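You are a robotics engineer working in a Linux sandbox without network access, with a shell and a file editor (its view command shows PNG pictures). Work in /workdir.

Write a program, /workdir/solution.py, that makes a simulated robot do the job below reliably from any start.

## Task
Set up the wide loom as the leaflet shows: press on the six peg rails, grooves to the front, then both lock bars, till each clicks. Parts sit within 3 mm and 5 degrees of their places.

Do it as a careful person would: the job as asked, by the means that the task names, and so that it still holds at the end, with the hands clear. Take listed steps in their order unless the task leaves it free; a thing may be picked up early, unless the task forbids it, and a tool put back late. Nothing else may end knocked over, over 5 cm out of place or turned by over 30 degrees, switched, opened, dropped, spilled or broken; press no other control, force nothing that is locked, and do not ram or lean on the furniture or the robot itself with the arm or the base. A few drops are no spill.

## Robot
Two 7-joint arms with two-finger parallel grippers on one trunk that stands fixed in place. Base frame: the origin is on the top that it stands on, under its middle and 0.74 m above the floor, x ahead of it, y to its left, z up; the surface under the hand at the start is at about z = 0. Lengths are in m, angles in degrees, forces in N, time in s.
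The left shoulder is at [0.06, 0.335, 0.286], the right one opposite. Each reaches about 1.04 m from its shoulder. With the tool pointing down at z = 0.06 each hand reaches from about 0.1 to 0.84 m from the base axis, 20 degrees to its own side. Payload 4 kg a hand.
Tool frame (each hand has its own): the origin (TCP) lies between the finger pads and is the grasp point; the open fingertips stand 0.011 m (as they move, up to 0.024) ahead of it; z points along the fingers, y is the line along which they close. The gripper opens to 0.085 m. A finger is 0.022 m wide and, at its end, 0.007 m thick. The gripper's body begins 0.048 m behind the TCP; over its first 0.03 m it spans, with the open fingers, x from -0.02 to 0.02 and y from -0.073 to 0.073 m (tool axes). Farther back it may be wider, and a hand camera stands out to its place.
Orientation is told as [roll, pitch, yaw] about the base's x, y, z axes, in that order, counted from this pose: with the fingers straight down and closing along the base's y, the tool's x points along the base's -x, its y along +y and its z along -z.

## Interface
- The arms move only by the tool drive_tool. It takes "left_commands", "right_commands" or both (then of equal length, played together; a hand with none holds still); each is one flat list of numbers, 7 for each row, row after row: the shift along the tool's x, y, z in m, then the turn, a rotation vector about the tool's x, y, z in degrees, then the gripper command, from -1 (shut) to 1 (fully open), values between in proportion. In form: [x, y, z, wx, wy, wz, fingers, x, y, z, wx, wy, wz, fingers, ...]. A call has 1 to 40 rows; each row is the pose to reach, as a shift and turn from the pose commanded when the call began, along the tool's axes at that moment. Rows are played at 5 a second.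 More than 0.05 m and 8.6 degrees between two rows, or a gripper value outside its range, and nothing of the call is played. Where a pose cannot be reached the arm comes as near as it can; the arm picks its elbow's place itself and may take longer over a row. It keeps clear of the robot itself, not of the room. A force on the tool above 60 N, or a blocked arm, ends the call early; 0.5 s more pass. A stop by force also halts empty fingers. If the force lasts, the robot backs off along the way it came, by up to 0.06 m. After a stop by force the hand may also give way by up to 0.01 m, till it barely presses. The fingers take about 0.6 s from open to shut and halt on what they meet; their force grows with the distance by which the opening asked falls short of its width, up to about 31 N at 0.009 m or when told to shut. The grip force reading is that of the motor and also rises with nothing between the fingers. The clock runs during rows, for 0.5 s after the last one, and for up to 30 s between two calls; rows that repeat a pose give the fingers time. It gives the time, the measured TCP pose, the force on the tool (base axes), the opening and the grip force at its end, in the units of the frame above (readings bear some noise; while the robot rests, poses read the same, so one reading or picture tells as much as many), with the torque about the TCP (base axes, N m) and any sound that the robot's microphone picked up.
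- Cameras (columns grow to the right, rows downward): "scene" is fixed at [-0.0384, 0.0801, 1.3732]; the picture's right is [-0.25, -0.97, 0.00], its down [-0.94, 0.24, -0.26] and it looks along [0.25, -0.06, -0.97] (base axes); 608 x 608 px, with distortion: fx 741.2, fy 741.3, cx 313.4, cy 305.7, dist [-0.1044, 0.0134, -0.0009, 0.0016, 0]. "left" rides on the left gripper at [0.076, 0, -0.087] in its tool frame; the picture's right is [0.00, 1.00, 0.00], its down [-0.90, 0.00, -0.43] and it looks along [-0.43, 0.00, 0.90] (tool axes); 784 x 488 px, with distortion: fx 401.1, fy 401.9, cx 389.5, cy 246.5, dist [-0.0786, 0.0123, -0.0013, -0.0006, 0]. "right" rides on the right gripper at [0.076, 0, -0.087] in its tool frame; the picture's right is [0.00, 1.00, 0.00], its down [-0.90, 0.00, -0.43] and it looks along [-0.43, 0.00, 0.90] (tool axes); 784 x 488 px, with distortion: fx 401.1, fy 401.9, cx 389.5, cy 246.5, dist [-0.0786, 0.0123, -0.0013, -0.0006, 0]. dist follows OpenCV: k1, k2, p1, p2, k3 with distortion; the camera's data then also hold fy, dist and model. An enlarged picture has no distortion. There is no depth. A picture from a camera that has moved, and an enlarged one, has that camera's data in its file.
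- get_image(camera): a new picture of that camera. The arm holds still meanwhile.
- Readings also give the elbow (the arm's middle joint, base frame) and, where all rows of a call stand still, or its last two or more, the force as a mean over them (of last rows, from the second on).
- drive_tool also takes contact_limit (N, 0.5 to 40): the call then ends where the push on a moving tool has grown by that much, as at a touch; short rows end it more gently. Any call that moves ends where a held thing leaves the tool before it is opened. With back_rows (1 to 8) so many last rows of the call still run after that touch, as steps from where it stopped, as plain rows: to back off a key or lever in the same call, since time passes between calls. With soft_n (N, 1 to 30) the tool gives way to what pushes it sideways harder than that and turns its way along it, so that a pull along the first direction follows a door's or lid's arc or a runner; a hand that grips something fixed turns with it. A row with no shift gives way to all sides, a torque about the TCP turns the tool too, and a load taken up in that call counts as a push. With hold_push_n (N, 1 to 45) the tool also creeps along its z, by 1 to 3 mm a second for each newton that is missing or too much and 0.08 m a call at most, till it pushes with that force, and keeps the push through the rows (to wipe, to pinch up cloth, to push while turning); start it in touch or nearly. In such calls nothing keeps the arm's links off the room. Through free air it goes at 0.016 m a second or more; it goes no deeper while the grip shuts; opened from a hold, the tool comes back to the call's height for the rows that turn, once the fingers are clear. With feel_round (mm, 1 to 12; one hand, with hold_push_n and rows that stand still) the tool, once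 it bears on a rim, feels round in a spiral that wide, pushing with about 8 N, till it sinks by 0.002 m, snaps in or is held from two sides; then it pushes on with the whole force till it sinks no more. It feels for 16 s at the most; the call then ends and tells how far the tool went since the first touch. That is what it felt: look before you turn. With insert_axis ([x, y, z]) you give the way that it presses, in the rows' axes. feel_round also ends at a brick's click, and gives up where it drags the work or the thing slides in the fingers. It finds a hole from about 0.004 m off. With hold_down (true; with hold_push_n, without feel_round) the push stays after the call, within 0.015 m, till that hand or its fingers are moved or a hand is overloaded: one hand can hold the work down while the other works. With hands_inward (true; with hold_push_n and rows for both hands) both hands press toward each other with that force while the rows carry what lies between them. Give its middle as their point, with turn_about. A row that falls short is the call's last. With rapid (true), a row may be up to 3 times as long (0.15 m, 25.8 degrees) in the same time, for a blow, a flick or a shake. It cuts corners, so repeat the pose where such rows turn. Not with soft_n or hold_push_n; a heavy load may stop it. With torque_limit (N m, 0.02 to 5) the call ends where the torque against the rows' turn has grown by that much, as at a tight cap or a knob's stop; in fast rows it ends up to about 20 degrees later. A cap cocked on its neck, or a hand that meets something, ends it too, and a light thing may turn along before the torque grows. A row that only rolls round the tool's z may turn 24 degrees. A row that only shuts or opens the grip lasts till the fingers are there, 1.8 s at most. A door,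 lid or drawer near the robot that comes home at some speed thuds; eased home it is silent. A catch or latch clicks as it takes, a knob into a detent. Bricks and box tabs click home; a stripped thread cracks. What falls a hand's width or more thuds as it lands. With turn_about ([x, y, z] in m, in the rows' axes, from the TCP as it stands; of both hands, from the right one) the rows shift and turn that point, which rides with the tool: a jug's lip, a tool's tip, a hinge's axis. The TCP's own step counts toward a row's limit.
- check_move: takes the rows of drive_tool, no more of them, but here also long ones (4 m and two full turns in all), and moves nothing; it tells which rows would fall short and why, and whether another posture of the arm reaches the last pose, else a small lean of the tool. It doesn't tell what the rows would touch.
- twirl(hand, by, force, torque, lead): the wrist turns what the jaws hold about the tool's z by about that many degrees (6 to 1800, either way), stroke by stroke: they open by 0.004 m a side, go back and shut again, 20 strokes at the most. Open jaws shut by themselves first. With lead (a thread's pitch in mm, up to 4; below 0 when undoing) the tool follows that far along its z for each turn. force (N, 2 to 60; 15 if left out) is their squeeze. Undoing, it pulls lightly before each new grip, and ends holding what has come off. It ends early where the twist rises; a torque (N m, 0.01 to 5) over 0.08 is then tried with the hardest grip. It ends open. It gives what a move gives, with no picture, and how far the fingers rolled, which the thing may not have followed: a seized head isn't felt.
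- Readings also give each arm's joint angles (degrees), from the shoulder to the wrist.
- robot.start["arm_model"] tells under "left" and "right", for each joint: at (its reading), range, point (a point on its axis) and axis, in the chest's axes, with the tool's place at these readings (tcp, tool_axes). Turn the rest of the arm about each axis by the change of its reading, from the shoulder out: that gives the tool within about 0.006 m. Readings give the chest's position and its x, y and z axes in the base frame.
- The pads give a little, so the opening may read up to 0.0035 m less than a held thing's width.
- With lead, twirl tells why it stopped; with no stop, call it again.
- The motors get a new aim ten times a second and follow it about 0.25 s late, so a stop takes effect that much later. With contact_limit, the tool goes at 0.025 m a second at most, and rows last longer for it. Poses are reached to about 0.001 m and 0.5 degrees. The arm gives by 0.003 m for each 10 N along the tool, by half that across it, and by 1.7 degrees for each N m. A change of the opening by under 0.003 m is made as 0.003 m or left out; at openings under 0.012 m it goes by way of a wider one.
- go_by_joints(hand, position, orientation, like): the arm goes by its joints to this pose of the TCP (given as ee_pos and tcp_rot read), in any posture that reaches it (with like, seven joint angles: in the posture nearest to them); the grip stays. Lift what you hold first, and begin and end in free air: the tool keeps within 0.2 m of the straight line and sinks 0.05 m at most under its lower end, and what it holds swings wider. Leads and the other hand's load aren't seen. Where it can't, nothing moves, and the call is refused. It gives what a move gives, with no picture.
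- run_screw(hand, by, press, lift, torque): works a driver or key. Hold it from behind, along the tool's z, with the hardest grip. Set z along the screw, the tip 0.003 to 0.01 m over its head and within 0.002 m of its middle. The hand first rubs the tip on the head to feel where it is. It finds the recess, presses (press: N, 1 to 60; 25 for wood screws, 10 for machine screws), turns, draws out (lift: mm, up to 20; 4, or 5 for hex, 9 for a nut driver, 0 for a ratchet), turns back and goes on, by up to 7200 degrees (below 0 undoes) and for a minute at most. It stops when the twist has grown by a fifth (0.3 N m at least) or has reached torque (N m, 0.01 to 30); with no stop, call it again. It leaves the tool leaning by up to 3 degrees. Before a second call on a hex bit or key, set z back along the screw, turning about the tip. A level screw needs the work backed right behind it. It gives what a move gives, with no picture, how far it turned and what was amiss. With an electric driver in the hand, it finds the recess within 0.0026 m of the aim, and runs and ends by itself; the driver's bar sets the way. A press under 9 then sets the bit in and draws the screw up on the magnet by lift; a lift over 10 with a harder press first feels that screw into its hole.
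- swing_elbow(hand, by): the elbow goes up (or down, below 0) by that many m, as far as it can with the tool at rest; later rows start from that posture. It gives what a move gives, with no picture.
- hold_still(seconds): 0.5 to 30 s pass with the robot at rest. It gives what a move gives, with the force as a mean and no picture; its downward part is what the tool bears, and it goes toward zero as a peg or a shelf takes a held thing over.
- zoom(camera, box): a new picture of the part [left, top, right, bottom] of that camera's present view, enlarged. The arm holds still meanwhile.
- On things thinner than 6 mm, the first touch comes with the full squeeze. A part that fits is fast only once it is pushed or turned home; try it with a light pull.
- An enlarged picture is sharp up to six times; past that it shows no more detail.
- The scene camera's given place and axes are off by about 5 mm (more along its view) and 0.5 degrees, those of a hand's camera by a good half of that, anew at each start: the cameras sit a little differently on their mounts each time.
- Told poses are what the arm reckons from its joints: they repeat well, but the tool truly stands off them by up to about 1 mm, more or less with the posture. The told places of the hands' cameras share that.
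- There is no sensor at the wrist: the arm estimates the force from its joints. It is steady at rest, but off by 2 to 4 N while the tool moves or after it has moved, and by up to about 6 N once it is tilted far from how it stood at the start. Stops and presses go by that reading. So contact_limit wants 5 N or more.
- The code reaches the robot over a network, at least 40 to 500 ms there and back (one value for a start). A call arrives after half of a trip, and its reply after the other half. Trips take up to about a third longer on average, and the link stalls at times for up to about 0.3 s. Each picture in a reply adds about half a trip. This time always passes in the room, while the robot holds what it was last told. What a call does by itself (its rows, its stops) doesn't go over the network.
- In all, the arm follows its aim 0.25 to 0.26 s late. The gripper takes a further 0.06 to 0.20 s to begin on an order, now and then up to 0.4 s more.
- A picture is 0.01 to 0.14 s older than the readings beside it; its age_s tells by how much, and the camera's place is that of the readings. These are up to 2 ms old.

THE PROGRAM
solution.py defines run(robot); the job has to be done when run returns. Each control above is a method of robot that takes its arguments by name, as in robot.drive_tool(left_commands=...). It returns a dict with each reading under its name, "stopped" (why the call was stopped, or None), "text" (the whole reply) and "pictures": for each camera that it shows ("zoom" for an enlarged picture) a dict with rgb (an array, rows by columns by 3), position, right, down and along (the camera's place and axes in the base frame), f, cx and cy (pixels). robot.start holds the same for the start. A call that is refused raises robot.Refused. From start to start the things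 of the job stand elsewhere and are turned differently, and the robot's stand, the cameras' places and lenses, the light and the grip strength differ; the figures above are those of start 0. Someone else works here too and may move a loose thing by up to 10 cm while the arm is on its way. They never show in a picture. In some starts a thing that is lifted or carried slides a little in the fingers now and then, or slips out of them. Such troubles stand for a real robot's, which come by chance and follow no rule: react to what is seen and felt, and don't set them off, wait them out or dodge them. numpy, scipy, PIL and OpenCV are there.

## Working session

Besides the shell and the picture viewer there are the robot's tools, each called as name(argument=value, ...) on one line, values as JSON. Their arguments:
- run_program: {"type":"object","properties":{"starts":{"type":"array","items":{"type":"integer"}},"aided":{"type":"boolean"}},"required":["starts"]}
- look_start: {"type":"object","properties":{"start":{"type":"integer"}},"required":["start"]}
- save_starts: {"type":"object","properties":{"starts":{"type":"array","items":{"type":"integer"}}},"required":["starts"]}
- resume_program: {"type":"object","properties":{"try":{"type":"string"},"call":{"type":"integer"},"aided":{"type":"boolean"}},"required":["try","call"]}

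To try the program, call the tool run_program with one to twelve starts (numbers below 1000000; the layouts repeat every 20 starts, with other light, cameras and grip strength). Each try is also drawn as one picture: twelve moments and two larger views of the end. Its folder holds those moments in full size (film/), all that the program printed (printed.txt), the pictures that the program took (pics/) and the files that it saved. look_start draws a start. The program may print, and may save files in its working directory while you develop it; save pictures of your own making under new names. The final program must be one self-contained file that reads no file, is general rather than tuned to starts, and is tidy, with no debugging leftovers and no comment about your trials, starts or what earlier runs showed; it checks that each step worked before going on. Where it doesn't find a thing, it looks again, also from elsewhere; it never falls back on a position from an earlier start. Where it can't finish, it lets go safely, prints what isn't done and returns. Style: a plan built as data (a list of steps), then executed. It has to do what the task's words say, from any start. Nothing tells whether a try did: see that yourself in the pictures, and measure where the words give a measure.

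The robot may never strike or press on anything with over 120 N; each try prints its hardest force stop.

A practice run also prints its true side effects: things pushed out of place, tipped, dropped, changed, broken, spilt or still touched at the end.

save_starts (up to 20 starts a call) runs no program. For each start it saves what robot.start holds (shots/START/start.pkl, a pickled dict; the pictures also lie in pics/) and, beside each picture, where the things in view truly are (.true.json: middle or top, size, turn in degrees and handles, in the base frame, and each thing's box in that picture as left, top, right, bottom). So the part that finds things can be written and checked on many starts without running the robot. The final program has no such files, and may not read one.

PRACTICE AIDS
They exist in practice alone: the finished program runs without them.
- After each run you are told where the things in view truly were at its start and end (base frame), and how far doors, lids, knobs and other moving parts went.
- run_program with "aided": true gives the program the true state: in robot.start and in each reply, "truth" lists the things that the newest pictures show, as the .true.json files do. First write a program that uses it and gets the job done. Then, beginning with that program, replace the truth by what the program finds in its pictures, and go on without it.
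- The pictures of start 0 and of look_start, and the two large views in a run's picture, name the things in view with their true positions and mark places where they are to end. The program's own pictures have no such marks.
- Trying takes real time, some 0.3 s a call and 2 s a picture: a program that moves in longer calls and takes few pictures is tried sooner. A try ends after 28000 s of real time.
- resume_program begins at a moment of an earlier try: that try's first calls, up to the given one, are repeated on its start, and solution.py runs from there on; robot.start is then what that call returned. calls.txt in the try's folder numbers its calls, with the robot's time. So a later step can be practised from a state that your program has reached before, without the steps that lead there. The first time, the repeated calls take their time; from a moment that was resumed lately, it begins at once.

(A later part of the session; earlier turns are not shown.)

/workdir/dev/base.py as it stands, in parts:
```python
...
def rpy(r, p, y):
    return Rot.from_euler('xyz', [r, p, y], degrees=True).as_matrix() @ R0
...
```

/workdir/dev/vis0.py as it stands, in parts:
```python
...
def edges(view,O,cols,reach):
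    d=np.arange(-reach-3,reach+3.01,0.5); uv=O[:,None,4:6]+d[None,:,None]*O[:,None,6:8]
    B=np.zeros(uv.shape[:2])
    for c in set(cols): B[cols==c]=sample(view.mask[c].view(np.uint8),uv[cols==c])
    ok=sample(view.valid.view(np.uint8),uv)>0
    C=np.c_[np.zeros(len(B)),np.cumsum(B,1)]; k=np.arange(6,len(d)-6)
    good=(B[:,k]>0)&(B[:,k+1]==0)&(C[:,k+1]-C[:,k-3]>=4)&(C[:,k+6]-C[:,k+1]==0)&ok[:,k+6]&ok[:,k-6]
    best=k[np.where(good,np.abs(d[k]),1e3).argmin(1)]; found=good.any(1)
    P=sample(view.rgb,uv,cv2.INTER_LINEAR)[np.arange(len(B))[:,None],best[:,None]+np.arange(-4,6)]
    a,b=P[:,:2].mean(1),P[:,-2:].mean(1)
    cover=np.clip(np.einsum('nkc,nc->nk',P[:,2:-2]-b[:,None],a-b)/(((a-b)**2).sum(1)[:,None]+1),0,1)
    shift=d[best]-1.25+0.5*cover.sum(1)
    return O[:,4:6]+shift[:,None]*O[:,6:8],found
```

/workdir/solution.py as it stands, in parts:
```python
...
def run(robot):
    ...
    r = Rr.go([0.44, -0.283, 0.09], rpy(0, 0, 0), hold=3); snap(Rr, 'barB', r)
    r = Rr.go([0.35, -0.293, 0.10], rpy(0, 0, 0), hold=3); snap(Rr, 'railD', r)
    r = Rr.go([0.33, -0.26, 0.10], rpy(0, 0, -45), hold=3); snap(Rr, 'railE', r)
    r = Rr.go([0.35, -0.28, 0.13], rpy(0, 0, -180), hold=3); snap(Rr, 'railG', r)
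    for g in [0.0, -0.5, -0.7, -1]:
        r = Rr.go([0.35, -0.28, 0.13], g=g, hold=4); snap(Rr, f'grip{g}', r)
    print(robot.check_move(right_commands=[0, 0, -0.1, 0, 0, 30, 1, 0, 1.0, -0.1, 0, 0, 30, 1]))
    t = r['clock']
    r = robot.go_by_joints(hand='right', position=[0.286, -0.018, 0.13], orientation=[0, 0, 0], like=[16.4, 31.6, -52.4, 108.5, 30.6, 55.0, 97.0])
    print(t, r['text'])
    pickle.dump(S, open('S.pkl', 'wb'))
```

View /workdir/v/a.png

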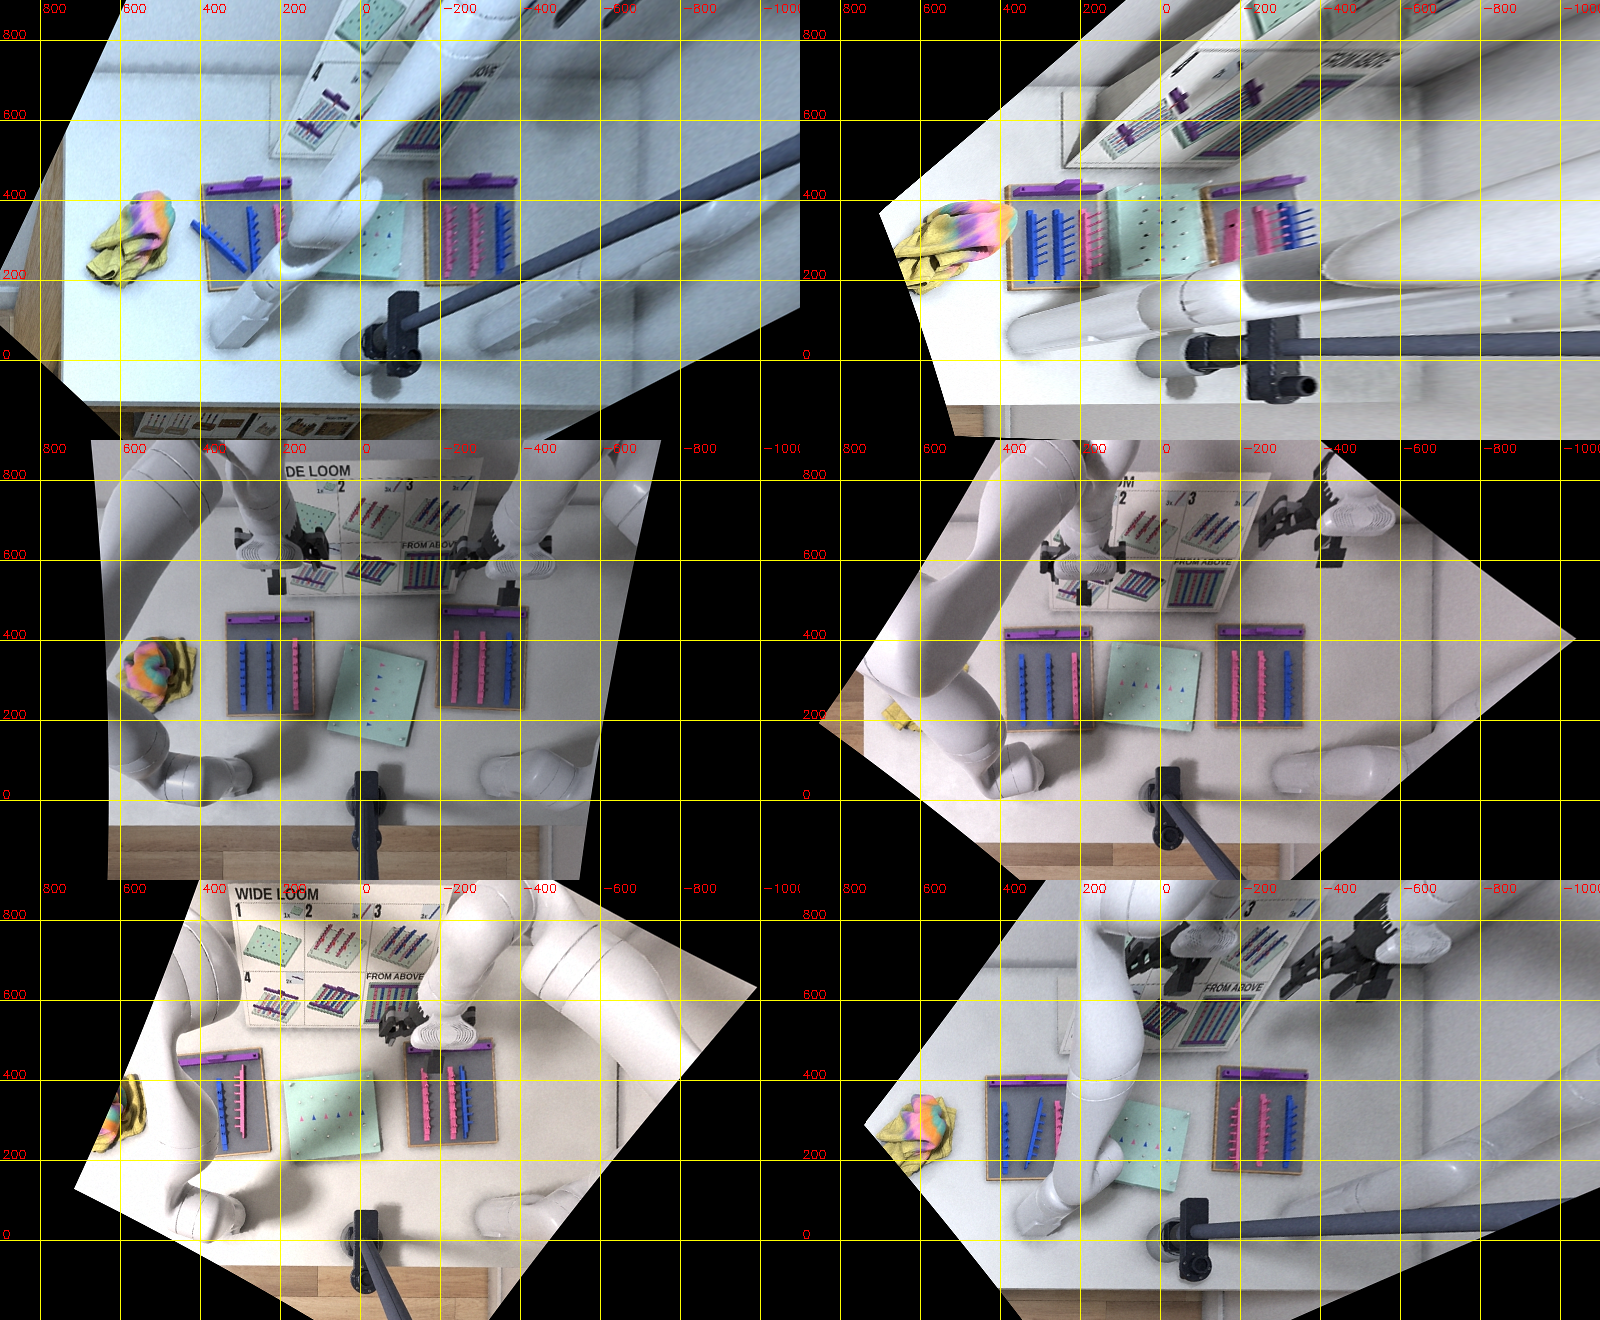

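```bash
cd /workdir; python3 -c "
import pickle,numpy as np,sys
sys.path.insert(0,'dev')
from base import rpy
for i in range(20):
    s=pickle.load(open(f'shots/{i}/start.pkl','rb'))
    o=[]
    for h in ['left','right']:
        p=s['pictures'][h];R=rpy(*s[h+'_tcp_rot'])
        g=p['rgb'].reshape(-1,3).astype(float); m=(g.max(1)-g.min(1)<0.3*g.max(1))&(g.min(1)>90)&(g.max(1)<245); w=np.median(g[m]/g[m][:,1:2],0)
        o.append(f\"{np.round(R.T@(p['position']-s[h+'_ee_pos']),3)} {np.round(R.T@p['along'],2)[0]} f{p['f']:.0f} cy{p['cy']:.0f} wb{w[0]:.2f},{w[2]:.2f}\")
    print(i,*o, s['right_elbow'][1])
"
mkdir -p src; cat > src/a_geometry.py <<'EOF'
"""Set up the wide loom: press three pink rails, three blue rails and two lock bars onto the plate.

Every part is located by fitting its known outline to the hand cameras' pictures.  Lengths are
in metres, except where a shape is given in millimetres.
"""
import itertools
from dataclasses import dataclass, field

import cv2
import numpy as np
from scipy.optimize import least_squares
from scipy.spatial.transform import Rotation

MM = 0.001
UP = np.array([0.0, 0.0, 1.0])


# ---------------------------------------------------------------- rigid motions

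def rigid(rotation=np.eye(3), position=(0, 0, 0)):
    pose = np.eye(4)
    pose[:3, :3], pose[:3, 3] = rotation, position
    return pose


def shift(x=0.0, y=0.0, z=0.0):
    return rigid(position=(x, y, z))


def turn(axis, degrees):
    return rigid(Rotation.from_euler(axis, degrees, degrees=True).as_matrix())


def from_twist(twist):
    return rigid(Rotation.from_rotvec(twist[3:]).as_matrix(), twist[:3])


def to_twist(pose):
    return np.r_[pose[:3, 3], Rotation.from_matrix(pose[:3, :3]).as_rotvec()]


def inverse(pose):
    return rigid(pose[:3, :3].T, -pose[:3, :3].T @ pose[:3, 3])


def apply(pose, points):
    return np.asarray(points, float) @ pose[:3, :3].T + pose[:3, 3]


def heading(vector):
    return np.degrees(np.arctan2(vector[1], vector[0]))


def wrap(degrees):
    return (degrees + 180.0) % 360.0 - 180.0


def tilt(pose):
    """Angle between a thing's own up and the vertical, in degrees."""
    return np.degrees(np.arccos(np.clip(pose[2, 2], -1, 1)))


def spread(shifts_mm, turns_deg):
    """Expected error of a pose along and about its own axes."""
    return np.r_[np.multiply(shifts_mm, MM), np.radians(turns_deg)]


FINGERS_DOWN = turn("y", 180)


def pointing_down(position, yaw):
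    return shift(*position) @ turn("z", yaw) @ FINGERS_DOWN


# ---------------------------------------------------------------- the kit
# Plate frame: on its top face, x to the right, y to the back (the way the printed arrows point).
# Part frame: under its middle, y along it, z up; a rail's grooves face -y.

@dataclass
class Solid:
    """A convex piece of a shape.  It hides pieces of the same or a lower layer."""
    colour: str
    corners: np.ndarray
    layer: int = 2
    weight: float = 1.0


def block(xs, ys, zs):
    return np.array(list(itertools.product(xs, ys, zs)), float) * MM


def column(x, y, rings, arc=(0, 330), sides=12):
    """Corners of a round piece from its (radius, height) rings."""
    a = np.radians(np.linspace(*arc, sides))
    return np.vstack([np.c_[x + r * np.cos(a), y + r * np.sin(a), np.full(sides, z)]
                      for r, z in rings]) * MM


def moved(shape, pose, lift=0):
    return [Solid(s.colour, apply(pose, s.corners), s.layer + lift, s.weight) for s in shape]


PLATE_TOP = 0.016
BOARD_TOP = 0.008
PEGS = {"pink": np.arange(-60, 61, 20), "blue": np.arange(-50, 51, 20)}
STUDS = {"pink": (-50, 40), "blue": (-30, 50)}
LANES = [(-75 + 30 * i, ("pink", "blue")[i % 2]) for i in range(6)]
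PLATE_CORNERS = block((-110, 110), (-100, 100), (0,))


def rail_shape(colour):
    shape = [Solid(colour, block((-5.9, 5.9), (-88.9, 88.9), (0, 3.9))),
             Solid(colour, block((-5.9, 5.9), (-75, 75), (0, 8.6)))]
    for y in PEGS[colour]:
        for rings in ([(3.2, 8.6), (3.2, 22.8)], [(3.9, 20.7), (3.9, 22.4)]):
            shape.append(Solid(colour, column(0, y, rings, (-31, 211), 9)))
    return shape


def bar_shape():
    return [Solid("purple", block((-7, 7), (-102.1, 102.1), (0, 10.2)), 3),
            Solid("purple", block((-4.3, 4.3), (-19.6, 19.6), (10, 25.3)), 3)]


def plate_shape():
    shape = [Solid("mint", block((-109, 109), (-99, 99), (-15, -0.5)), 0, 0.4)]
    for x, colour in LANES:
        arrow = np.array([[x - 4.75, -5.9, 0], [x + 4.75, -5.9, 0], [x, 8, 0]]) * MM
        shape.append(Solid(colour, arrow, 1, 1.5))
        shape += [Solid("grey", column(x, y, [(2.65, 0), (2.65, 4.1), (1.7, 5.1)]), 1, 0.4)
                  for y in STUDS[colour]]
    shape += [Solid("grey", column(x, y, [(3.1, 0), (3.1, 15.7), (2.1, 16.7)]), 1, 0.4)
              for x in (-94, 94) for y in (-83, 83)]
    return shape


SHAPES = {"pink": rail_shape("pink"), "blue": rail_shape("blue"), "purple": bar_shape()}
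PLATE = plate_shape()
LENGTH = {"pink": 0.178, "blue": 0.178, "purple": 0.204}
END_FOR_END = turn("z", 180)
EOF
cat > src/b_vision.py <<'EOF'


# ---------------------------------------------------------------- pictures

def fingertip_reach(opening):
    """How far the fingertips stand ahead of the TCP."""
    return 0.024 - 0.013 * ((opening / 2 - 0.005) / 0.0375) ** 2


def white_balance(rgb):
    """Channel gains that make the pale table top neutral."""
    pixels = rgb.reshape(-1, 3)[::7].astype(float)
    high, low = pixels.max(1), pixels.min(1)
    pale = pixels[(high - low < 0.3 * high) & (low > 70) & (high < 250)]
    return 1 / np.median(pale / pale[:, 1:2], axis=0) if len(pale) > 100 else np.ones(3)


def lookup(image, pixels, how=cv2.INTER_NEAREST):
    image = image.view(np.uint8) if image.dtype == bool else image
    return cv2.remap(image, pixels[..., 0].astype(np.float32), pixels[..., 1].astype(np.float32), how)


class View:
    """An undistorted picture with its camera's pose, its colour masks and its usable area."""

    def __init__(self, picture, gains, mount_error=np.eye(4)):
        left, _, right = np.linalg.svd(np.c_[picture["right"], picture["down"], picture["along"]])
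        self.told = rigid(left @ right, picture["position"])
        self.pose = self.told @ mount_error
        border = 24
        height, width = picture["rgb"].shape[:2]
        self.focal = np.array([picture["f"], picture.get("fy", picture["f"])], float)
        self.centre = np.array([picture["cx"], picture["cy"]], float) + border
        raw, flat = ([[self.focal[0], 0, c[0]], [0, self.focal[1], c[1]], [0, 0, 1]]
                     for c in (self.centre - border, self.centre))
        us, vs = cv2.initUndistortRectifyMap(
            np.array(raw), np.array(picture.get("dist", np.zeros(5)), float), None, np.array(flat),
            (width + 2 * border, height + 2 * border), cv2.CV_32FC1)
        self.rgb = cv2.remap((picture["rgb"] * gains).astype(np.float32), us, vs, cv2.INTER_LINEAR)
        self.usable = (us > 1) & (us < width - 2) & (vs > 1) & (vs < height - 2)

        red, green, blue = cv2.split(cv2.GaussianBlur(self.rgb, (0, 0), 0.7))
        total = red + green + blue + 30
        redness, blueness = (red - green) / total, (blue - green) / total
        hue = np.degrees(np.arctan2(blueness, redness)) % 360
        chroma = np.hypot(redness, blueness)
        self.masks = {"pink": (hue > 5) & (hue < 42) & (chroma > 0.10),
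                      "purple": (hue >= 42) & (hue < 85) & (chroma > 0.15),
                      "blue": (hue >= 85) & (hue < 135) & (chroma > 0.17),
                      "mint": (hue > 150) & (hue < 235) & (redness < -0.04)}
        self.masks["grey"] = ~self.masks["mint"] & (chroma < 0.08)

    def project(self, points):
        """Pixels and depths of points given in the base frame."""
        local = apply(inverse(self.pose), points)
        depth = np.maximum(local[..., 2], 1e-3)
        return local[..., :2] / depth[..., None] * self.focal + self.centre, depth

    def on_level(self, pixels, height):
        """Where the rays through some pixels meet a level plane."""
        rays = np.c_[(pixels - self.centre) / self.focal, np.ones(len(pixels))] @ self.pose[:3, :3].T
        return self.pose[:3, 3] + rays * (height - self.pose[2, 3]) / np.minimum(rays[:, 2:], -1e-3)

    def paint(self, pieces):
        """Mask of the area that some convex pieces (base frame) cover."""
        mask = np.zeros(self.usable.shape, np.uint8)
        for corners in pieces:
            pixels, depth = self.project(corners)
            if depth.min() > 0.01:
                hull = cv2.convexHull(np.round(pixels * 8).astype(np.int32))
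                cv2.fillConvexPoly(mask, hull, 1, shift=3)
        return mask > 0

    def hide(self, pieces, margin=2):
        """Leave out what lies behind some convex pieces."""
        kernel = np.ones((2 * margin + 1,) * 2, np.uint8)
        self.usable = self.usable & (cv2.dilate(self.paint(pieces).view(np.uint8), kernel) == 0)

    def hide_fingers(self, tool, opening):
        tip, inner = fingertip_reach(opening) / MM, opening / 2 / MM
        pieces = []
        for side in (-1, 1):
            def section(half_width, near, far, z):
                return block((-half_width, half_width), (side * near, side * far), (z,))
            knuckle = section(15, inner + 4, inner + 23, tip - 38)
            pieces += [np.vstack([section(11.5, inner, inner + 9, tip + 0.5),
                                  section(11.5, inner, inner + 18, tip - 38)]),
                       np.vstack([knuckle, section(20, 8, 74, -55)])]
        self.hide([apply(tool, piece) for piece in pieces])


# ---------------------------------------------------------------- fitting a shape to pictures

def outline(view, shape, pose, gap=2.5):
    """Visible points of a shape's outline: own-frame place, pixel, outward normal and solid."""
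    hulls, found = [], []
    for index, solid in enumerate(shape):
        pixels, depth = view.project(apply(pose, solid.corners))
        if depth.min() < 0.02:
            continue
        first = cv2.convexHull(pixels.astype(np.float32), returnPoints=False).ravel()
        second = np.roll(first, -1)
        side = pixels[second] - pixels[first]
        length = np.linalg.norm(side, axis=1) + 1e-9
        normal = np.c_[side[:, 1], -side[:, 0]] / length[:, None]
        hulls.append((index, normal, (normal * pixels[first]).sum(1)))
        ends = np.cumsum(length)
        along = np.arange(gap / 2, ends[-1], gap * (1 if solid.layer else 2))
        edge = np.searchsorted(ends, along)
        a, b = first[edge], second[edge]
        share = 1 - (ends[edge] - along) / length[edge]
        in_space = share * depth[a] / (share * depth[a] + (1 - share) * depth[b])
        found.append(np.c_[solid.corners[a] + in_space[:, None] * (solid.corners[b] - solid.corners[a]),
                           pixels[a] + share[:, None] * side[edge], normal[edge],
                           np.full(len(edge), index)])
    found = np.vstack(found + [np.zeros((0, 8))])
    found = found[((found[:, 3:5] > 0) & (found[:, 3:5] < view.usable.shape[::-1])).all(1)]
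    if len(found):
        found = found[lookup(view.usable, found[None, :, 3:5])[0] > 0]
    owner = found[:, 7].astype(int)
    layers = np.array([solid.layer for solid in shape])
    seen = np.ones(len(found), bool)
    for index, normal, offset in hulls:
        below = (owner != index) & (layers[owner] <= layers[index])
        for out in (1.0, 3.0):
            seen &= ~(below & ((found[:, 3:5] + out * found[:, 5:7]) @ normal.T < offset + 0.5).all(1))
    return found[seen, :3], found[seen, 3:5], found[seen, 5:7], owner[seen]


def edge_offsets(view, pixels, normals, colours, reach):
    """Distance along each normal to the nearest place where the colour ends (nan if none)."""
    steps = np.arange(-reach - 3, reach + 3.01, 0.5)
    lines = pixels[:, None] + steps[None, :, None] * normals[:, None]
    inside = np.zeros(lines.shape[:2])
    for colour in set(colours):
        inside[colours == colour] = lookup(view.masks[colour], lines[colours == colour])
    usable = lookup(view.usable, lines) > 0
    count = np.c_[np.zeros(len(lines)), np.cumsum(inside, 1)]
    k = np.arange(6, len(steps) - 6)
    is_end = ((count[:, k + 1] - count[:, k - 3] == 4) & (count[:, k + 6] == count[:, k + 1])
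              & usable[:, k - 6] & usable[:, k + 6])
    nearest = k[np.where(is_end, np.abs(steps[k]), 1e3).argmin(1)]
    rows = np.arange(len(lines))[:, None]
    profile = lookup(view.rgb, lines[rows, nearest[:, None] + np.arange(-4, 6)], cv2.INTER_LINEAR)
    outer = profile[:, -2:].mean(1)
    contrast = profile[:, :2].mean(1) - outer
    cover = np.einsum("nkc,nc->nk", profile[:, 2:-2] - outer[:, None], contrast)
    cover = np.clip(cover / ((contrast ** 2).sum(1)[:, None] + 1), 0, 1)
    return np.where(is_end.any(1), steps[nearest] - 1.25 + 0.5 * cover.sum(1), np.nan)


def edge_terms(view, shape, pose, reach):
    """Edge offsets, their derivatives by a twist of the shape, and their weights."""
    points, pixels, normals, owner = outline(view, shape, pose)
    if not len(points):
        return np.zeros(0), np.zeros((0, 6)), np.zeros(0)
    offsets = edge_offsets(view, pixels, normals, np.array([s.colour for s in shape])[owner], reach)
    relative = inverse(view.pose) @ pose
    local = apply(relative, points)
    slope = normals * view.focal / local[:, 2:]
    slope = np.c_[slope, -(slope * local[:, :2]).sum(1) / local[:, 2]] @ relative[:3, :3]
    return offsets, np.c_[slope, np.cross(points, slope)], np.array([s.weight for s in shape])[owner]


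@dataclass
class Fit:
    pose: np.ndarray
    match: float    # share of the outline that lies on an edge of its colour, in the worst view
    misfit: float   # summed, capped square of the edge offsets
    points: int

    def holds(self, match=0.6, points=60):
        return self.match >= match and self.points >= points


def fit(shape, views, guess, error, reaches=(10, 5, 3, 2)):
    """Move a shape from a guessed pose until its outline lies on the pictures' edges."""
    pose = guess
    for reach in reaches:
        offsets, slopes, weights = map(np.concatenate, zip(*(edge_terms(v, shape, pose, reach) for v in views)))
        hit = np.isfinite(offsets)
        offsets, slopes, weights = offsets[hit], slopes[hit], weights[hit]
        away, step = to_twist(inverse(guess) @ pose), np.zeros(6)
        for scale in (reach, reach / 2, reach / 4, reach / 4):
            trust = weights ** 2 / (1 + ((offsets - slopes @ step) / scale) ** 2) / 2
            step = np.linalg.solve((slopes.T * trust) @ slopes + np.diag(error ** -2.0),
                                   (slopes.T * trust) @ offsets - away / error ** 2)
        pose = pose @ from_twist(step)
    gaps = [np.abs(np.nan_to_num(edge_terms(view, shape, pose, 3)[0], nan=9.0)) for view in views]
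    every = np.concatenate(gaps)
    return Fit(pose, min([np.mean(g < 1.5) for g in gaps if len(g) >= 30], default=0.0),
               float((np.minimum(every, 1.5) ** 2).sum()), len(every))
EOF
cat > src/d_arm.py <<'EOF'


# ---------------------------------------------------------------- the arms

class Trouble(Exception):
    """A step did not work out; the hand is to let go, look and try again."""


class Chain:
    """Kinematics of one arm, with its elbow kept up."""

    ELBOW_SWING = -20.0

    def __init__(self, model, chest):
        self.zero = np.array(model["at"], float)
        self.limits = np.array(model["range"], float)
        self.points = apply(chest, model["point"])
        axes = np.array(model["axis"], float) @ chest[:3, :3].T
        self.axes = axes / np.linalg.norm(axes, axis=1)[:, None]
        self.tool = chest @ rigid(Rotation.from_matrix(np.array(model["tool_axes"]).T).as_matrix(), model["tcp"])
        self.shoulder = np.r_[self.points[0, :2], self.points[1, 2]]
        self.wrist = apply(inverse(self.tool), self.points[5])
        self.roll_sense = np.sign(self.axes[6] @ -self.tool[:3, 2])

    def forward(self, angles):
        """Tool pose, joint points and joint axes at some joint angles."""
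        turns = Rotation.from_rotvec(self.axes * np.radians(angles - self.zero)[:, None]).as_matrix()
        carried, points, axes = np.eye(4), [], []
        for point, axis, rotation in zip(self.points, self.axes, turns):
            points.append(apply(carried, point))
            axes.append(carried[:3, :3] @ axis)
            carried = carried @ rigid(rotation, point - rotation @ point)
        return carried @ self.tool, np.array(points), np.array(axes)

    def stretch(self, pose):
        """Distance from the shoulder to the wrist."""
        return np.linalg.norm(apply(pose, self.wrist) - self.shoulder)

    def solve(self, pose):
        """Joint angles for a tool pose, or None where it is not well within reach."""
        if not MIN_STRETCH < self.stretch(pose) < MAX_STRETCH:
            return None
        azimuth = heading(apply(pose, self.wrist) - self.shoulder)
        angles = np.array([azimuth * np.sign(self.axes[0, 2]), 30, self.ELBOW_SWING, 105, 10, 50, 0])
        roll = (inverse(self.forward(angles)[0]) @ pose)[:3, 0]
        angles[6] = -heading(roll) * self.roll_sense
        free = [0, 1, 3, 4, 5, 6]
        for _ in range(30):
            tool, points, axes = self.forward(angles)
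            error = np.r_[pose[:3, 3] - tool[:3, 3], to_twist(pose @ inverse(tool))[3:]]
            if np.abs(error).max() < 0.002:
                angles = wrap(angles)
                inside = (angles > self.limits[:, 0] + 3) & (angles < self.limits[:, 1] - 3)
                return angles if inside.all() else None
            slopes = np.c_[np.cross(axes, tool[:3, 3] - points), axes][free].T
            step = np.degrees(np.linalg.solve(slopes.T @ slopes + 1e-4 * np.eye(6), slopes.T @ error))
            angles[free] += step * min(1.0, 25 / np.abs(step).max())
        return None


MIN_STRETCH, MAX_STRETCH = 0.262, 0.715
FULL_OPENING = 0.085


class Arm:
    """One arm with its gripper and hand camera."""

    def __init__(self, robot, name):
        self.robot, self.name = robot, name
        self.side = 1 if name == "left" else -1
        start = robot.start
        chest = rigid(np.array(start["chest axes"], float).T, start["chest position"])
        self.chain = Chain(start["arm_model"][name], chest)
        self.gains = white_balance(start["pictures"][name]["rgb"])
        self.mount_error = np.eye(4)
        self.calibrated = False
        self.asked_opening = FULL_OPENING
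        self.read(start)

    def read(self, reply):
        rotation = Rotation.from_euler("xyz", reply[f"{self.name}_tcp_rot"], degrees=True).as_matrix()
        self.pose = rigid(rotation, reply[f"{self.name}_ee_pos"]) @ FINGERS_DOWN
        self.angles = np.array(reply[f"{self.name}_joint angles"], float)
        self.force = np.array(reply[f"{self.name}_ft_force"], float)
        self.opening = reply[f"{self.name}_gripper_width"]
        return reply

    def look(self):
        picture = self.robot.get_image(camera=self.name)["pictures"][self.name]
        view = View(picture, self.gains, self.mount_error)
        view.hide_fingers(self.pose if self.calibrated else self.pose, self.opening)
        return view

    def play(self, poses, opening=None, **options):
        """Drive through closely spaced tool poses in one call."""
        if opening is not None:
            self.asked_opening = opening
        fingers = float(np.clip(2 * self.asked_opening / FULL_OPENING - 1, -1, 1))
        rows = []
        for pose in poses:
            twist = to_twist(inverse(self.pose) @ pose)
            rows += [*map(float, twist[:3]), *map(float, np.degrees(twist[3:])), fingers]
        return self.read(self.robot.drive_tool(**{f"{self.name}_commands": rows}, **options))

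    def grip(self, opening):
        return self.play([self.pose] * 3, opening)

    def line(self, start, goal, step=0.04, swing=None):
        """Poses along a straight way; it bends outward where the arm could not fold that far."""
        if swing is None:
            swing = wrap(heading(goal[:3, 1]) - heading(start[:3, 1]))
        rest = to_twist(inverse(turn("z", swing) @ start) @ goal)[3:]
        travel = goal[:3, 3] - start[:3, 3]
        count = int(np.ceil(max(1, np.linalg.norm(travel) / step,
                                (abs(swing) + np.degrees(np.linalg.norm(rest))) / 7.5)))
        closest = min(MIN_STRETCH, self.chain.stretch(start), self.chain.stretch(goal))
        poses = []
        for share in np.arange(1, count + 1) / count:
            pose = turn("z", share * swing) @ start @ from_twist(np.r_[0, 0, 0, share * rest])
            pose[:3, 3] = start[:3, 3] + share * travel
            wrist = apply(pose, self.chain.wrist) - self.chain.shoulder
            needed = np.sqrt(max(closest ** 2 - wrist[2] ** 2, 0))
            pose[:2, 3] += wrist[:2] * max(needed / np.linalg.norm(wrist[:2]) - 1, 0)
            poses.append(pose)
        return poses

    def follow(self, poses, opening=None, **options):
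        """Drive through any number of poses; raise Trouble if the arm does not get there."""
        for first in range(0, len(poses), 20):
            chunk = poses[first:first + 20]
            reply = self.play(chunk + chunk[-1:], opening, **options)
            off = to_twist(inverse(self.pose) @ chunk[-1])
            if reply["stopped"] or np.linalg.norm(off[:3]) > 0.006 or np.linalg.norm(off[3:]) > 0.05:
                raise Trouble(f"the {self.name} arm did not get through ({reply['stopped'] or 'fell short'})")

    def move(self, goal, opening=None, step=0.04, **options):
        self.follow(self.line(self.pose, goal, step), opening, **options)
EOF
cat > dev/exp1.py <<'EOF'

import pickle
def show(tag, a, r):
    keys=[k for k in r if not k.startswith(('left_','right_','chest','clock','text','pictures','truth')) and 'joints allow' not in k]
    print(tag, r['clock'], r[a.name+'_ee_pos'], r[a.name+'_tcp_rot'], 'F', r[a.name+'_ft_force'], 'w', a.opening, r[a.name+'_finger_force'], {k: r[k] for k in keys if r[k] is not None})
def grasp(off, tipz, w, lean=0):
    return shift(0, off, tipz + fingertip_reach(w)) @ turn('z', 90) @ FINGERS_DOWN
def run(robot):
    L, A = Arm(robot, 'left'), Arm(robot, 'right')
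    A.mount_error = from_twist(np.r_[np.array([-2.49, 3.09, 5.2]) * MM, np.radians([-.24, -.14, .15])])
    L.move(pointing_down([0.33, 0.45, 0.28], 90))
    plate = shift(.28635, -.01803, .016) @ turn('z', -94.65)
    rail = shift(.33012, -.21579, .008) @ turn('z', -91)
    G = grasp(-0.010, 0.0015, 0.012)
    A.move(shift(z=0.10) @ rail @ G)
    v = A.look(); f = fit(SHAPES['pink'], [v], rail, spread([5, 5, 1], [1, 1, 3])); print(f); rail = f.pose
    A.move(shift(z=0.03) @ rail @ G, 0.026)
    v = A.look(); f = fit(SHAPES['pink'], [v], rail, spread([5, 5, 1], [1, 1, 3])); print(f)
    A.move(rail @ G, step=0.01)
    show('down', A, A.grip(0.026))
    show('grip', A, A.grip(0))
    A.move(shift(z=0.05) @ A.pose, step=0.02)
    v = A.look(); f = fit(SHAPES['pink'], [v], A.pose @ inverse(G), spread([2, 3, 2], [3, 1, 1])); print(f.match, f.points, to_twist(G @ inverse(A.pose) @ f.pose) * [1e3, 1e3, 1e3, 57, 57, 57])
    seat = shift(0.045, 0, 0)
    A.move(shift(z=0.045) @ plate @ seat @ G)
    H = inverse(G)
    for z in (0.012, 0.009, 0.009):
        v = A.look(); f = fit(SHAPES['pink'], [v], A.pose @ H, spread([2, 3, 2], [3, 1, 1])); H = inverse(A.pose) @ f.pose
        v.hide([s.corners for s in moved(SHAPES['pink'], f.pose)])
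        g = fit(PLATE, [v], plate, spread([5, 5, 1], [.3, .3, 2])); plate = g.pose
        print(f.match, f.points, g.match, g.points, 'inhand', np.round(to_twist(G @ H) * [1e3, 1e3, 1e3, 57, 57, 57], 2), 'rel', np.round(to_twist(inverse(plate @ seat) @ f.pose) * [1e3, 1e3, 1e3, 57, 57, 57], 2), 'plate', plate[:3, 3])
        A.move(shift(z=z) @ plate @ seat @ inverse(H), step=0.01)
    print('seated tcp', (plate @ seat @ inverse(H))[:3, 3])
    for i in range(10):
        r = A.play([shift(z=-0.002) @ A.pose] * 3); show('step', A, r)
        if A.force[2] > 35: break
    print(r['text'])
    A.look()
    show('open', A, A.play([shift(z=0.004) @ A.pose] * 3, 0.022))
    A.play(A.line(A.pose, shift(z=0.10) @ A.pose, 0.02)); A.look()
    # stand up
    lying = shift(.33216, -.28278, .0139) @ turn('z', 79.86) @ turn('y', -90)
    up = np.sign(lying[2, 0])
    C = rigid(np.c_[[0, 0, 1], np.cross([-up, 0, 0], [0, 0, 1]), [-up, 0, 0]], [up * (-0.0045 + fingertip_reach(0.027)), 0.0105, 0.0215])
    A.move(shift(z=0.10) @ lying @ C); v = A.look(); print(fit(SHAPES['pink'], [v], lying, spread([1, 5, 5], [3, 3, 1])))
    A.move(shift(z=0.03) @ lying @ C, 0.034)
    A.move(lying @ C, step=0.01)
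    show('grip', A, A.grip(0)); A.look()
    A.move(shift(z=0.02) @ A.pose, step=0.01); A.look()
    pivot = lying @ shift(-up * 0.006, 0, 0)
    P = lambda a, z: shift(z=z) @ pivot @ turn('y', a * up) @ inverse(pivot) @ lying @ C
    A.follow([P(a, 0.02) for a in np.linspace(0, 58, 10)[1:]]); show('swung', A, A.grip(0)); print(A.angles); A.look()
    A.move(P(58, 0.002), step=0.005)
    show('open', A, A.grip(0.035)); A.look()
    A.move(shift(z=0.06) @ A.pose, step=0.02); A.look()
    A.move(shift(z=0.10) @ lying @ C, 0.085); A.look()
EOF
cat src/a_geometry.py src/b_vision.py src/d_arm.py dev/exp1.py > solution.py; python3 -c "import solution"
```

```text
0 [ 0.077  0.001 -0.087] -0.43 f401 cy246 wb1.00,1.03 [ 0.076 -0.    -0.086] -0.43 f401 cy246 wb0.99,1.03 -0.427
1 [ 0.075 -0.001 -0.087] -0.43 f401 cy246 wb1.01,1.04 [ 0.077  0.    -0.087] -0.43 f401 cy246 wb1.01,1.00 -0.3311
2 [ 0.078 -0.    -0.087] -0.43 f401 cy246 wb1.04,1.00 [ 0.076 -0.    -0.086] -0.43 f401 cy246 wb1.01,0.99 -0.519
3 [ 0.075 -0.    -0.087] -0.43 f401 cy246 wb1.03,1.02 [ 0.077  0.001 -0.086] -0.43 f401 cy246 wb1.04,1.01 -0.3428
4 [ 0.077 -0.001 -0.087] -0.43 f401 cy246 wb1.03,1.02 [ 0.076  0.    -0.086] -0.43 f401 cy246 wb0.99,1.04 -0.2769
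5 [ 0.079  0.001 -0.087] -0.43 f401 cy246 wb1.04,0.98 [ 0.076 -0.001 -0.086] -0.43 f401 cy246 wb1.03,0.97 -0.1911
6 [ 0.076 -0.001 -0.087] -0.43 f401 cy246 wb1.02,1.00 [ 0.076  0.001 -0.086] -0.43 f401 cy246 wb1.05,0.97 -0.21
7 [ 0.076  0.001 -0.087] -0.43 f401 cy246 wb1.04,1.00 [ 0.076 -0.001 -0.086] -0.43 f401 cy246 wb0.99,1.03 -0.25
8 [ 0.078 -0.001 -0.087] -0.43 f401 cy246 wb1.01,1.04 [ 0.076  0.    -0.086] -0.43 f401 cy246 wb1.04,1.00 -0.22
9 [ 0.075  0.001 -0.087] -0.43 f401 cy246 wb0.99,1.03 [ 0.077  0.    -0.086] -0.43 f401 cy246 wb1.04,0.99 -0.3369
10 [ 0.077  0.001 -0.087] -0.43 f401 cy246 wb1.03,0.99 [ 0.076 -0.    -0.086] -0.43 f401 cy246 wb1.02,0.98 -0.2761
11 [ 0.075  0.001 -0.087] -0.43 f401 cy246 wb1.01,1.01 [ 0.077 -0.    -0.086] -0.43 f401 cy246 wb0.99,1.01 -0.188
12 [ 0.076  0.001 -0.087] -0.43 f401 cy246 wb1.06,0.98 [ 0.076 -0.001 -0.086] -0.43 f401 cy246 wb1.04,0.99 -0.2722
13 [ 0.075  0.    -0.087] -0.43 f401 cy246 wb0.98,1.01 [ 0.077  0.    -0.086] -0.43 f401 cy246 wb1.03,0.99 -0.383
14 [ 0.076 -0.001 -0.087] -0.43 f401 cy246 wb1.02,1.01 [ 0.076  0.001 -0.086] -0.43 f401 cy246 wb1.04,0.99 -0.3289
15 [ 0.074  0.001 -0.087] -0.43 f401 cy246 wb1.05,0.98 [ 0.077 -0.    -0.086] -0.43 f401 cy246 wb1.04,0.98 -0.191
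16 [ 0.076  0.002 -0.087] -0.43 f401 cy246 wb1.05,0.97 [ 0.077 -0.001 -0.086] -0.43 f401 cy246 wb1.08,0.94 -0.2209
17 [ 0.078  0.001 -0.087] -0.43 f401 cy246 wb1.01,1.03 [ 0.076 -0.001 -0.086] -0.43 f401 cy246 wb0.97,1.04 -0.4161
18 [ 0.078  0.001 -0.087] -0.43 f401 cy246 wb1.01,1.01 [ 0.076 -0.    -0.086] -0.43 f401 cy246 wb1.03,0.98 -0.2459
19 [ 0.077  0.001 -0.087] -0.43 f401 cy246 wb0.99,1.05 [ 0.076 -0.001 -0.086] -0.43 f401 cy246 wb0.98,1.07 -0.3159
```

run_program(starts=[0])

```text
start 0: the program ran to its end; ended at 61 s after 49 calls; force stops 0; side effects: none; picture: runs/005_start0/film.png
truly, at the start (base frame, m): wide loom plate middle [0.286, -0.018, 0.017], turned -95.0 degrees; pink peg rail middle [0.308, 0.177, 0.019], turned -93.0 degrees; blue peg rail middle [0.316, 0.307, 0.019], turned -93.0 degrees; pink peg rail middle [0.33, -0.293, 0.014], turned -100.0 degrees; blue peg rail middle [0.312, 0.242, 0.019], turned -93.0 degrees; pink peg rail middle [0.33, -0.215, 0.019], turned -91.0 degrees; blue peg rail middle [0.327, -0.345, 0.019], turned -91.0 degrees; purple lock bar middle [0.445, 0.234, 0.021], turned -93.0 degrees; purple lock bar middle [0.462, -0.283, 0.021], turned -91.0 degrees; wide loom leaflet middle [0.606, -0.05, 0.133], turned -91.0 degrees; right rail board middle [0.357, -0.281, 0.004], turned -91.0 degrees; left rail board middle [0.34, 0.24, 0.004], turned -93.0 degrees
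truly, at the end (base frame, m): wide loom plate middle [0.286, -0.018, 0.017], turned -95.0 degrees; pink peg rail middle [0.308, 0.177, 0.019], turned -93.0 degrees; blue peg rail middle [0.316, 0.307, 0.019], turned -93.0 degrees; pink peg rail middle [0.328, -0.306, 0.014], turned -94.0 degrees; blue peg rail middle [0.312, 0.242, 0.019], turned -93.0 degrees; pink peg rail middle [0.283, -0.062, 0.027], turned -95.0 degrees; blue peg rail middle [0.327, -0.345, 0.019], turned -91.0 degrees; purple lock bar middle [0.445, 0.234, 0.021], turned -93.0 degrees; purple lock bar middle [0.462, -0.283, 0.021], turned -91.0 degrees; right rail board middle [0.357, -0.281, 0.004], turned -91.0 degrees; yellow tie-dyed t-shirt middle [0.306, 0.521, 0.034], its own corners (two of the hem, then the upper outer ends) [[0.385, 0.529, 0.002], [0.314, 0.518, 0.001], [0.257, 0.619, 0.001], [0.36, 0.445, 0.001]], the middle of its top edge [0.218, 0.545, 0.008], 20% lying open; left rail board middle [0.34, 0.24, 0.004], turned -93.0 degrees; wide loom leaflet middle [0.606, -0.05, 0.133], turned -91.0 degrees
.0509] [0.8, -1.0, -4.8] F [0.3, 0.2, -0.1] w 0.0118 31.2 {}
step 24.8 [0.2727, -0.0619, 0.0486] [0.7, -1.0, -4.7] F [-0.2, -1.0, 0.1] w 0.0118 31.2 {}
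step 26.1 [0.2728, -0.0618, 0.0479] [0.8, -0.8, -4.7] F [0.6, -0.6, 2.2] w 0.0118 31.1 {}
step 27.4 [0.2728, -0.0618, 0.0475] [0.8, -0.7, -4.7] F [0.4, -0.8, 6.9] w 0.0118 31.1 {}
step 28.7 [0.2728, -0.0619, 0.0472] [0.8, -0.7, -4.7] F [-0.1, -1.6, 11.8] w 0.0118 30.6 {}
step 30.0 [0.2728, -0.0618, 0.0471] [0.8, -0.9, -4.7] F [-1.1, -2.4, 17.0] w 0.0118 30.9 {}
step 31.3 [0.2725, -0.0617, 0.0461] [0.7, -1.0, -4.7] F [-1.7, -3.2, 20.4] w 0.0118 31.0 {'heard': 'snap'}
step 32.6 [0.2724, -0.0617, 0.0461] [0.8, -1.1, -4.7] F [-2.4, -3.6, 24.8] w 0.0118 31.0 {}
step 33.9 [0.2724, -0.0616, 0.0457] [0.6, -1.2, -4.7] F [-3.6, -5.5, 30.2] w 0.0118 30.6 {}
clock: 33.9
left_ee_pos: [0.33, 0.4501, 0.2802]
left_tcp_rot: [0.0, -0.2, 90.0]
left_ft_force: [-0.1, -0.5, 0.8]
left_mean force: [-0.16, -0.48, 0.74]
left_ft_torque: [0.32, -0.18, -0.02]
left_gripper_width: 0.0851
left_finger_force: 0.0
left_joint angles: [-42.5, 1.0, -18.7, 110.9, 0.5, 68.1, 113.7]
left_elbow: [0.06, 0.338, 0.707]
right_ee_pos: [0.2724, -0.0616, 0.0457]
right_tcp_rot: [0.6, -1.2, -4.7]
right_ft_force: [-3.6, -5.5, 30.2]
right_mean force: [-3.58, -5.56, 30.0]
right_ft_torque: [-0.29, -0.02, 0.06]
right_gripper_width: 0.0118
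right_finger_force: 30.6
right_joint angles: [26.5, 36.8, -35.1, 125.8, 46.2, 29.6, 77.7]
right_elbow: [0.2861, -0.225, 0.6252]
right joints allow a turn about the tool's z of: [360.0, -120.0]
chest position: [-0.0002, -0.0, 0.2858]
chest axes: [[1.0, 0.0, 0.0003], [0.0, 1.0, -0.0001], [-0.0003, 0.0001, 1.0]]
open 35.7 [0.2723, -0.0616, 0.0403] [0.5, -0.5, -4.6] F [-2.1, -0.3, 5.6] w 0.0218 0.2 {}
Fit(pose=array([[-1.42529588e-03, -9.84647306e-01, -1.74549851e-01,
         3.32415016e-01],
       [ 4.93665957e-04,  1.74549315e-01, -9.84648309e-01,
        -2.82946699e-01],
       [ 9.99998862e-01, -1.48958450e-03,  2.37302436e-04,
         1.36739086e-02],
       [ 0.00000000e+00,  0.00000000e+00,  0.00000000e+00,
         1.00000000e+00]]), match=np.float64(0.933456561922366), misfit=157.65622475276092, points=541)
grip 45.8 [0.3187, -0.3022, 0.0327] [0.0, 0.4, 79.8] F [-0.5, 0.0, -1.0] w 0.0278 31.1 {}
swung 51.9 [0.3234, -0.2719, 0.0592] [-0.1, 57.8, 79.8] F [0.5, -0.4, 0.4] w 0.0278 30.5 {}
[ 11.3  75.  -57.  105.4  56.1 107.  154.7]
open 55.9 [0.3238, -0.2717, 0.0419] [-0.1, 57.8, 79.8] F [1.1, -1.5, -1.9] w 0.0352 0.0 {}
```

```bash
cd /workdir; head -28 runs/005_start0/printed.txt | cut -c1-220; ls runs/005_start0/pics/*.png | xargs -n1 basename | tr '\n' ' '; cat > dev/sheet.py <<'EOF'
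import sys,glob,cv2,numpy as np
run=sys.argv[1]; fs=sorted(glob.glob(f'runs/{run}*/pics/*.png'))
sel=eval(sys.argv[2]); cols=int(sys.argv[3]) if len(sys.argv)>3 else 3; sc=float(sys.argv[4]) if len(sys.argv)>4 else 0.65
ims=[]
for i in sel:
    im=cv2.resize(cv2.imread(fs[i]),(int(784*sc),int(488*sc)),interpolation=cv2.INTER_AREA); cv2.putText(im,f'{i} '+fs[i].split('/')[-1][:-4],(4,16),0,.5,(0,255,255)); ims.append(im)
while len(ims)%cols: ims.append(ims[0]*0)
cv2.imwrite('v/a.png',np.vstack([np.hstack(ims[k:k+cols]) for k in range(0,len(ims),cols)])); print(len(fs))
EOF
python3 dev/sheet.py 005 "[5,8,9,10,12,13,14,15,17]"
```

```text
Fit(pose=array([[-0.01754899,  0.99957128,  0.02343694,  0.33010789],
       [-0.99982309, -0.01738507, -0.00717988, -0.21577543],
       [-0.00676935, -0.02355879,  0.99969953,  0.0104699 ],
       [ 0.        ,  0.        ,  0.        ,  1.        ]]), match=np.float64(0.9979296066252588), misfit=203.9560326607886, points=483)
Fit(pose=array([[-0.01769344,  0.99930144,  0.03291776,  0.32987544],
       [-0.99978814, -0.01802921,  0.0099313 , -0.21604908],
       [ 0.01051784, -0.03273507,  0.99940872,  0.01102744],
       [ 0.        ,  0.        ,  0.        ,  1.        ]]), match=np.float64(1.0), misfit=64.77386508174388, points=502)
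down 10.7 [0.3205, -0.2156, 0.0358] [0.6, 1.3, -0.7] F [0.2, -0.8, -1.0] w 0.0263 0.0 {}
grip 12.2 [0.3205, -0.2156, 0.0359] [0.6, 1.3, -0.7] F [0.4, 0.0, 0.0] w 0.0118 31.0 {}
0.9754299754299754 407 [ 0.79229883 -0.19577972 -1.46449034  0.83462412 -0.53429642 -0.10743204]
0.9635036496350365 411 0.839924670433145 531 inhand [ 0.53 -0.2  -4.83 -0.06 -0.47 -0.03] rel [ 8.600e-01  8.300e-01  4.001e+01  4.000e-02 -2.600e-01 -1.800e-01] plate [ 0.28626947 -0.01797291  0.0163786 ]
0.9468599033816425 414 0.8959183673469387 490 inhand [ 0.46 -0.34 -4.5  -0.9  -0.67 -0.09] rel [ 0.58 -0.6  11.39 -0.81 -0.62 -0.14] plate [ 0.2863458  -0.01801727  0.01637813]
0.9152941176470588 425 0.8795180722891566 498 inhand [ 0.37 -0.13 -4.5  -0.88 -0.78 -0.07] rel [-0.44  0.12  9.71  0.05 -0.05  0.27] plate [ 0.28615673 -0.01789495  0.01622756]
seated tcp [ 0.27218952 -0.06199939  0.04600287]
step 22.1 [0.273, -0.0614, 0.0529] [0.8, -1.0, -4.8] F [-0.1, 0.3, 0.4] w 0.0118 30.6 {}
step 23.4 [0.2727, -0.0615, 0.0509] [0.8, -1.0, -4.8] F [0.3, 0.2, -0.1] w 0.0118 31.2 {}
step 24.8 [0.2727, -0.0619, 0.0486] [0.7, -1.0, -4.7] F [-0.2, -1.0, 0.1] w 0.0118 31.2 {}
step 26.1 [0.2728, -0.0618, 0.0479] [0.8, -0.8, -4.7] F [0.6, -0.6, 2.2] w 0.0118 31.1 {}
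step 27.4 [0.2728, -0.0618, 0.0475] [0.8, -0.7, -4.7] F [0.4, -0.8, 6.9] w 0.0118 31.1 {}
step 28.7 [0.2728, -0.0619, 0.0472] [0.8, -0.7, -4.7] F [-0.1, -1.6, 11.8] w 0.0118 30.6 {}
step 30.0 [0.2728, -0.0618, 0.0471] [0.8, -0.9, -4.7] F [-1.1, -2.4, 17.0] w 0.0118 30.9 {}
step 31.3 [0.2725, -0.0617, 0.0461] [0.7, -1.0, -4.7] F [-1.7, -3.2, 20.4] w 0.0118 31.0 {'heard': 'snap'}
step 32.6 [0.2724, -0.0617, 0.0461] [0.8, -1.1, -4.7] F [-2.4, -3.6, 24.8] w 0.0118 31.0 {}
step 33.9 [0.2724, -0.0616, 0.0457] [0.6, -1.2, -4.7] F [-3.6, -5.5, 30.2] w 0.0118 30.6 {}
clock: 33.9
left_ee_pos: [0.33, 0.4501, 0.2802]
left_tcp_rot: [0.0, -0.2, 90.0]
000_left.png 000_right.png 000_scene.png 004_right.png 006_right.png 012_right.png 015_right.png 017_right.png 019_right.png 034_right.png 037_right.png 040_right.png 045_right.png 047_right.png 051_right.png 055_right.png 057_right.png 059_right.png 18
```

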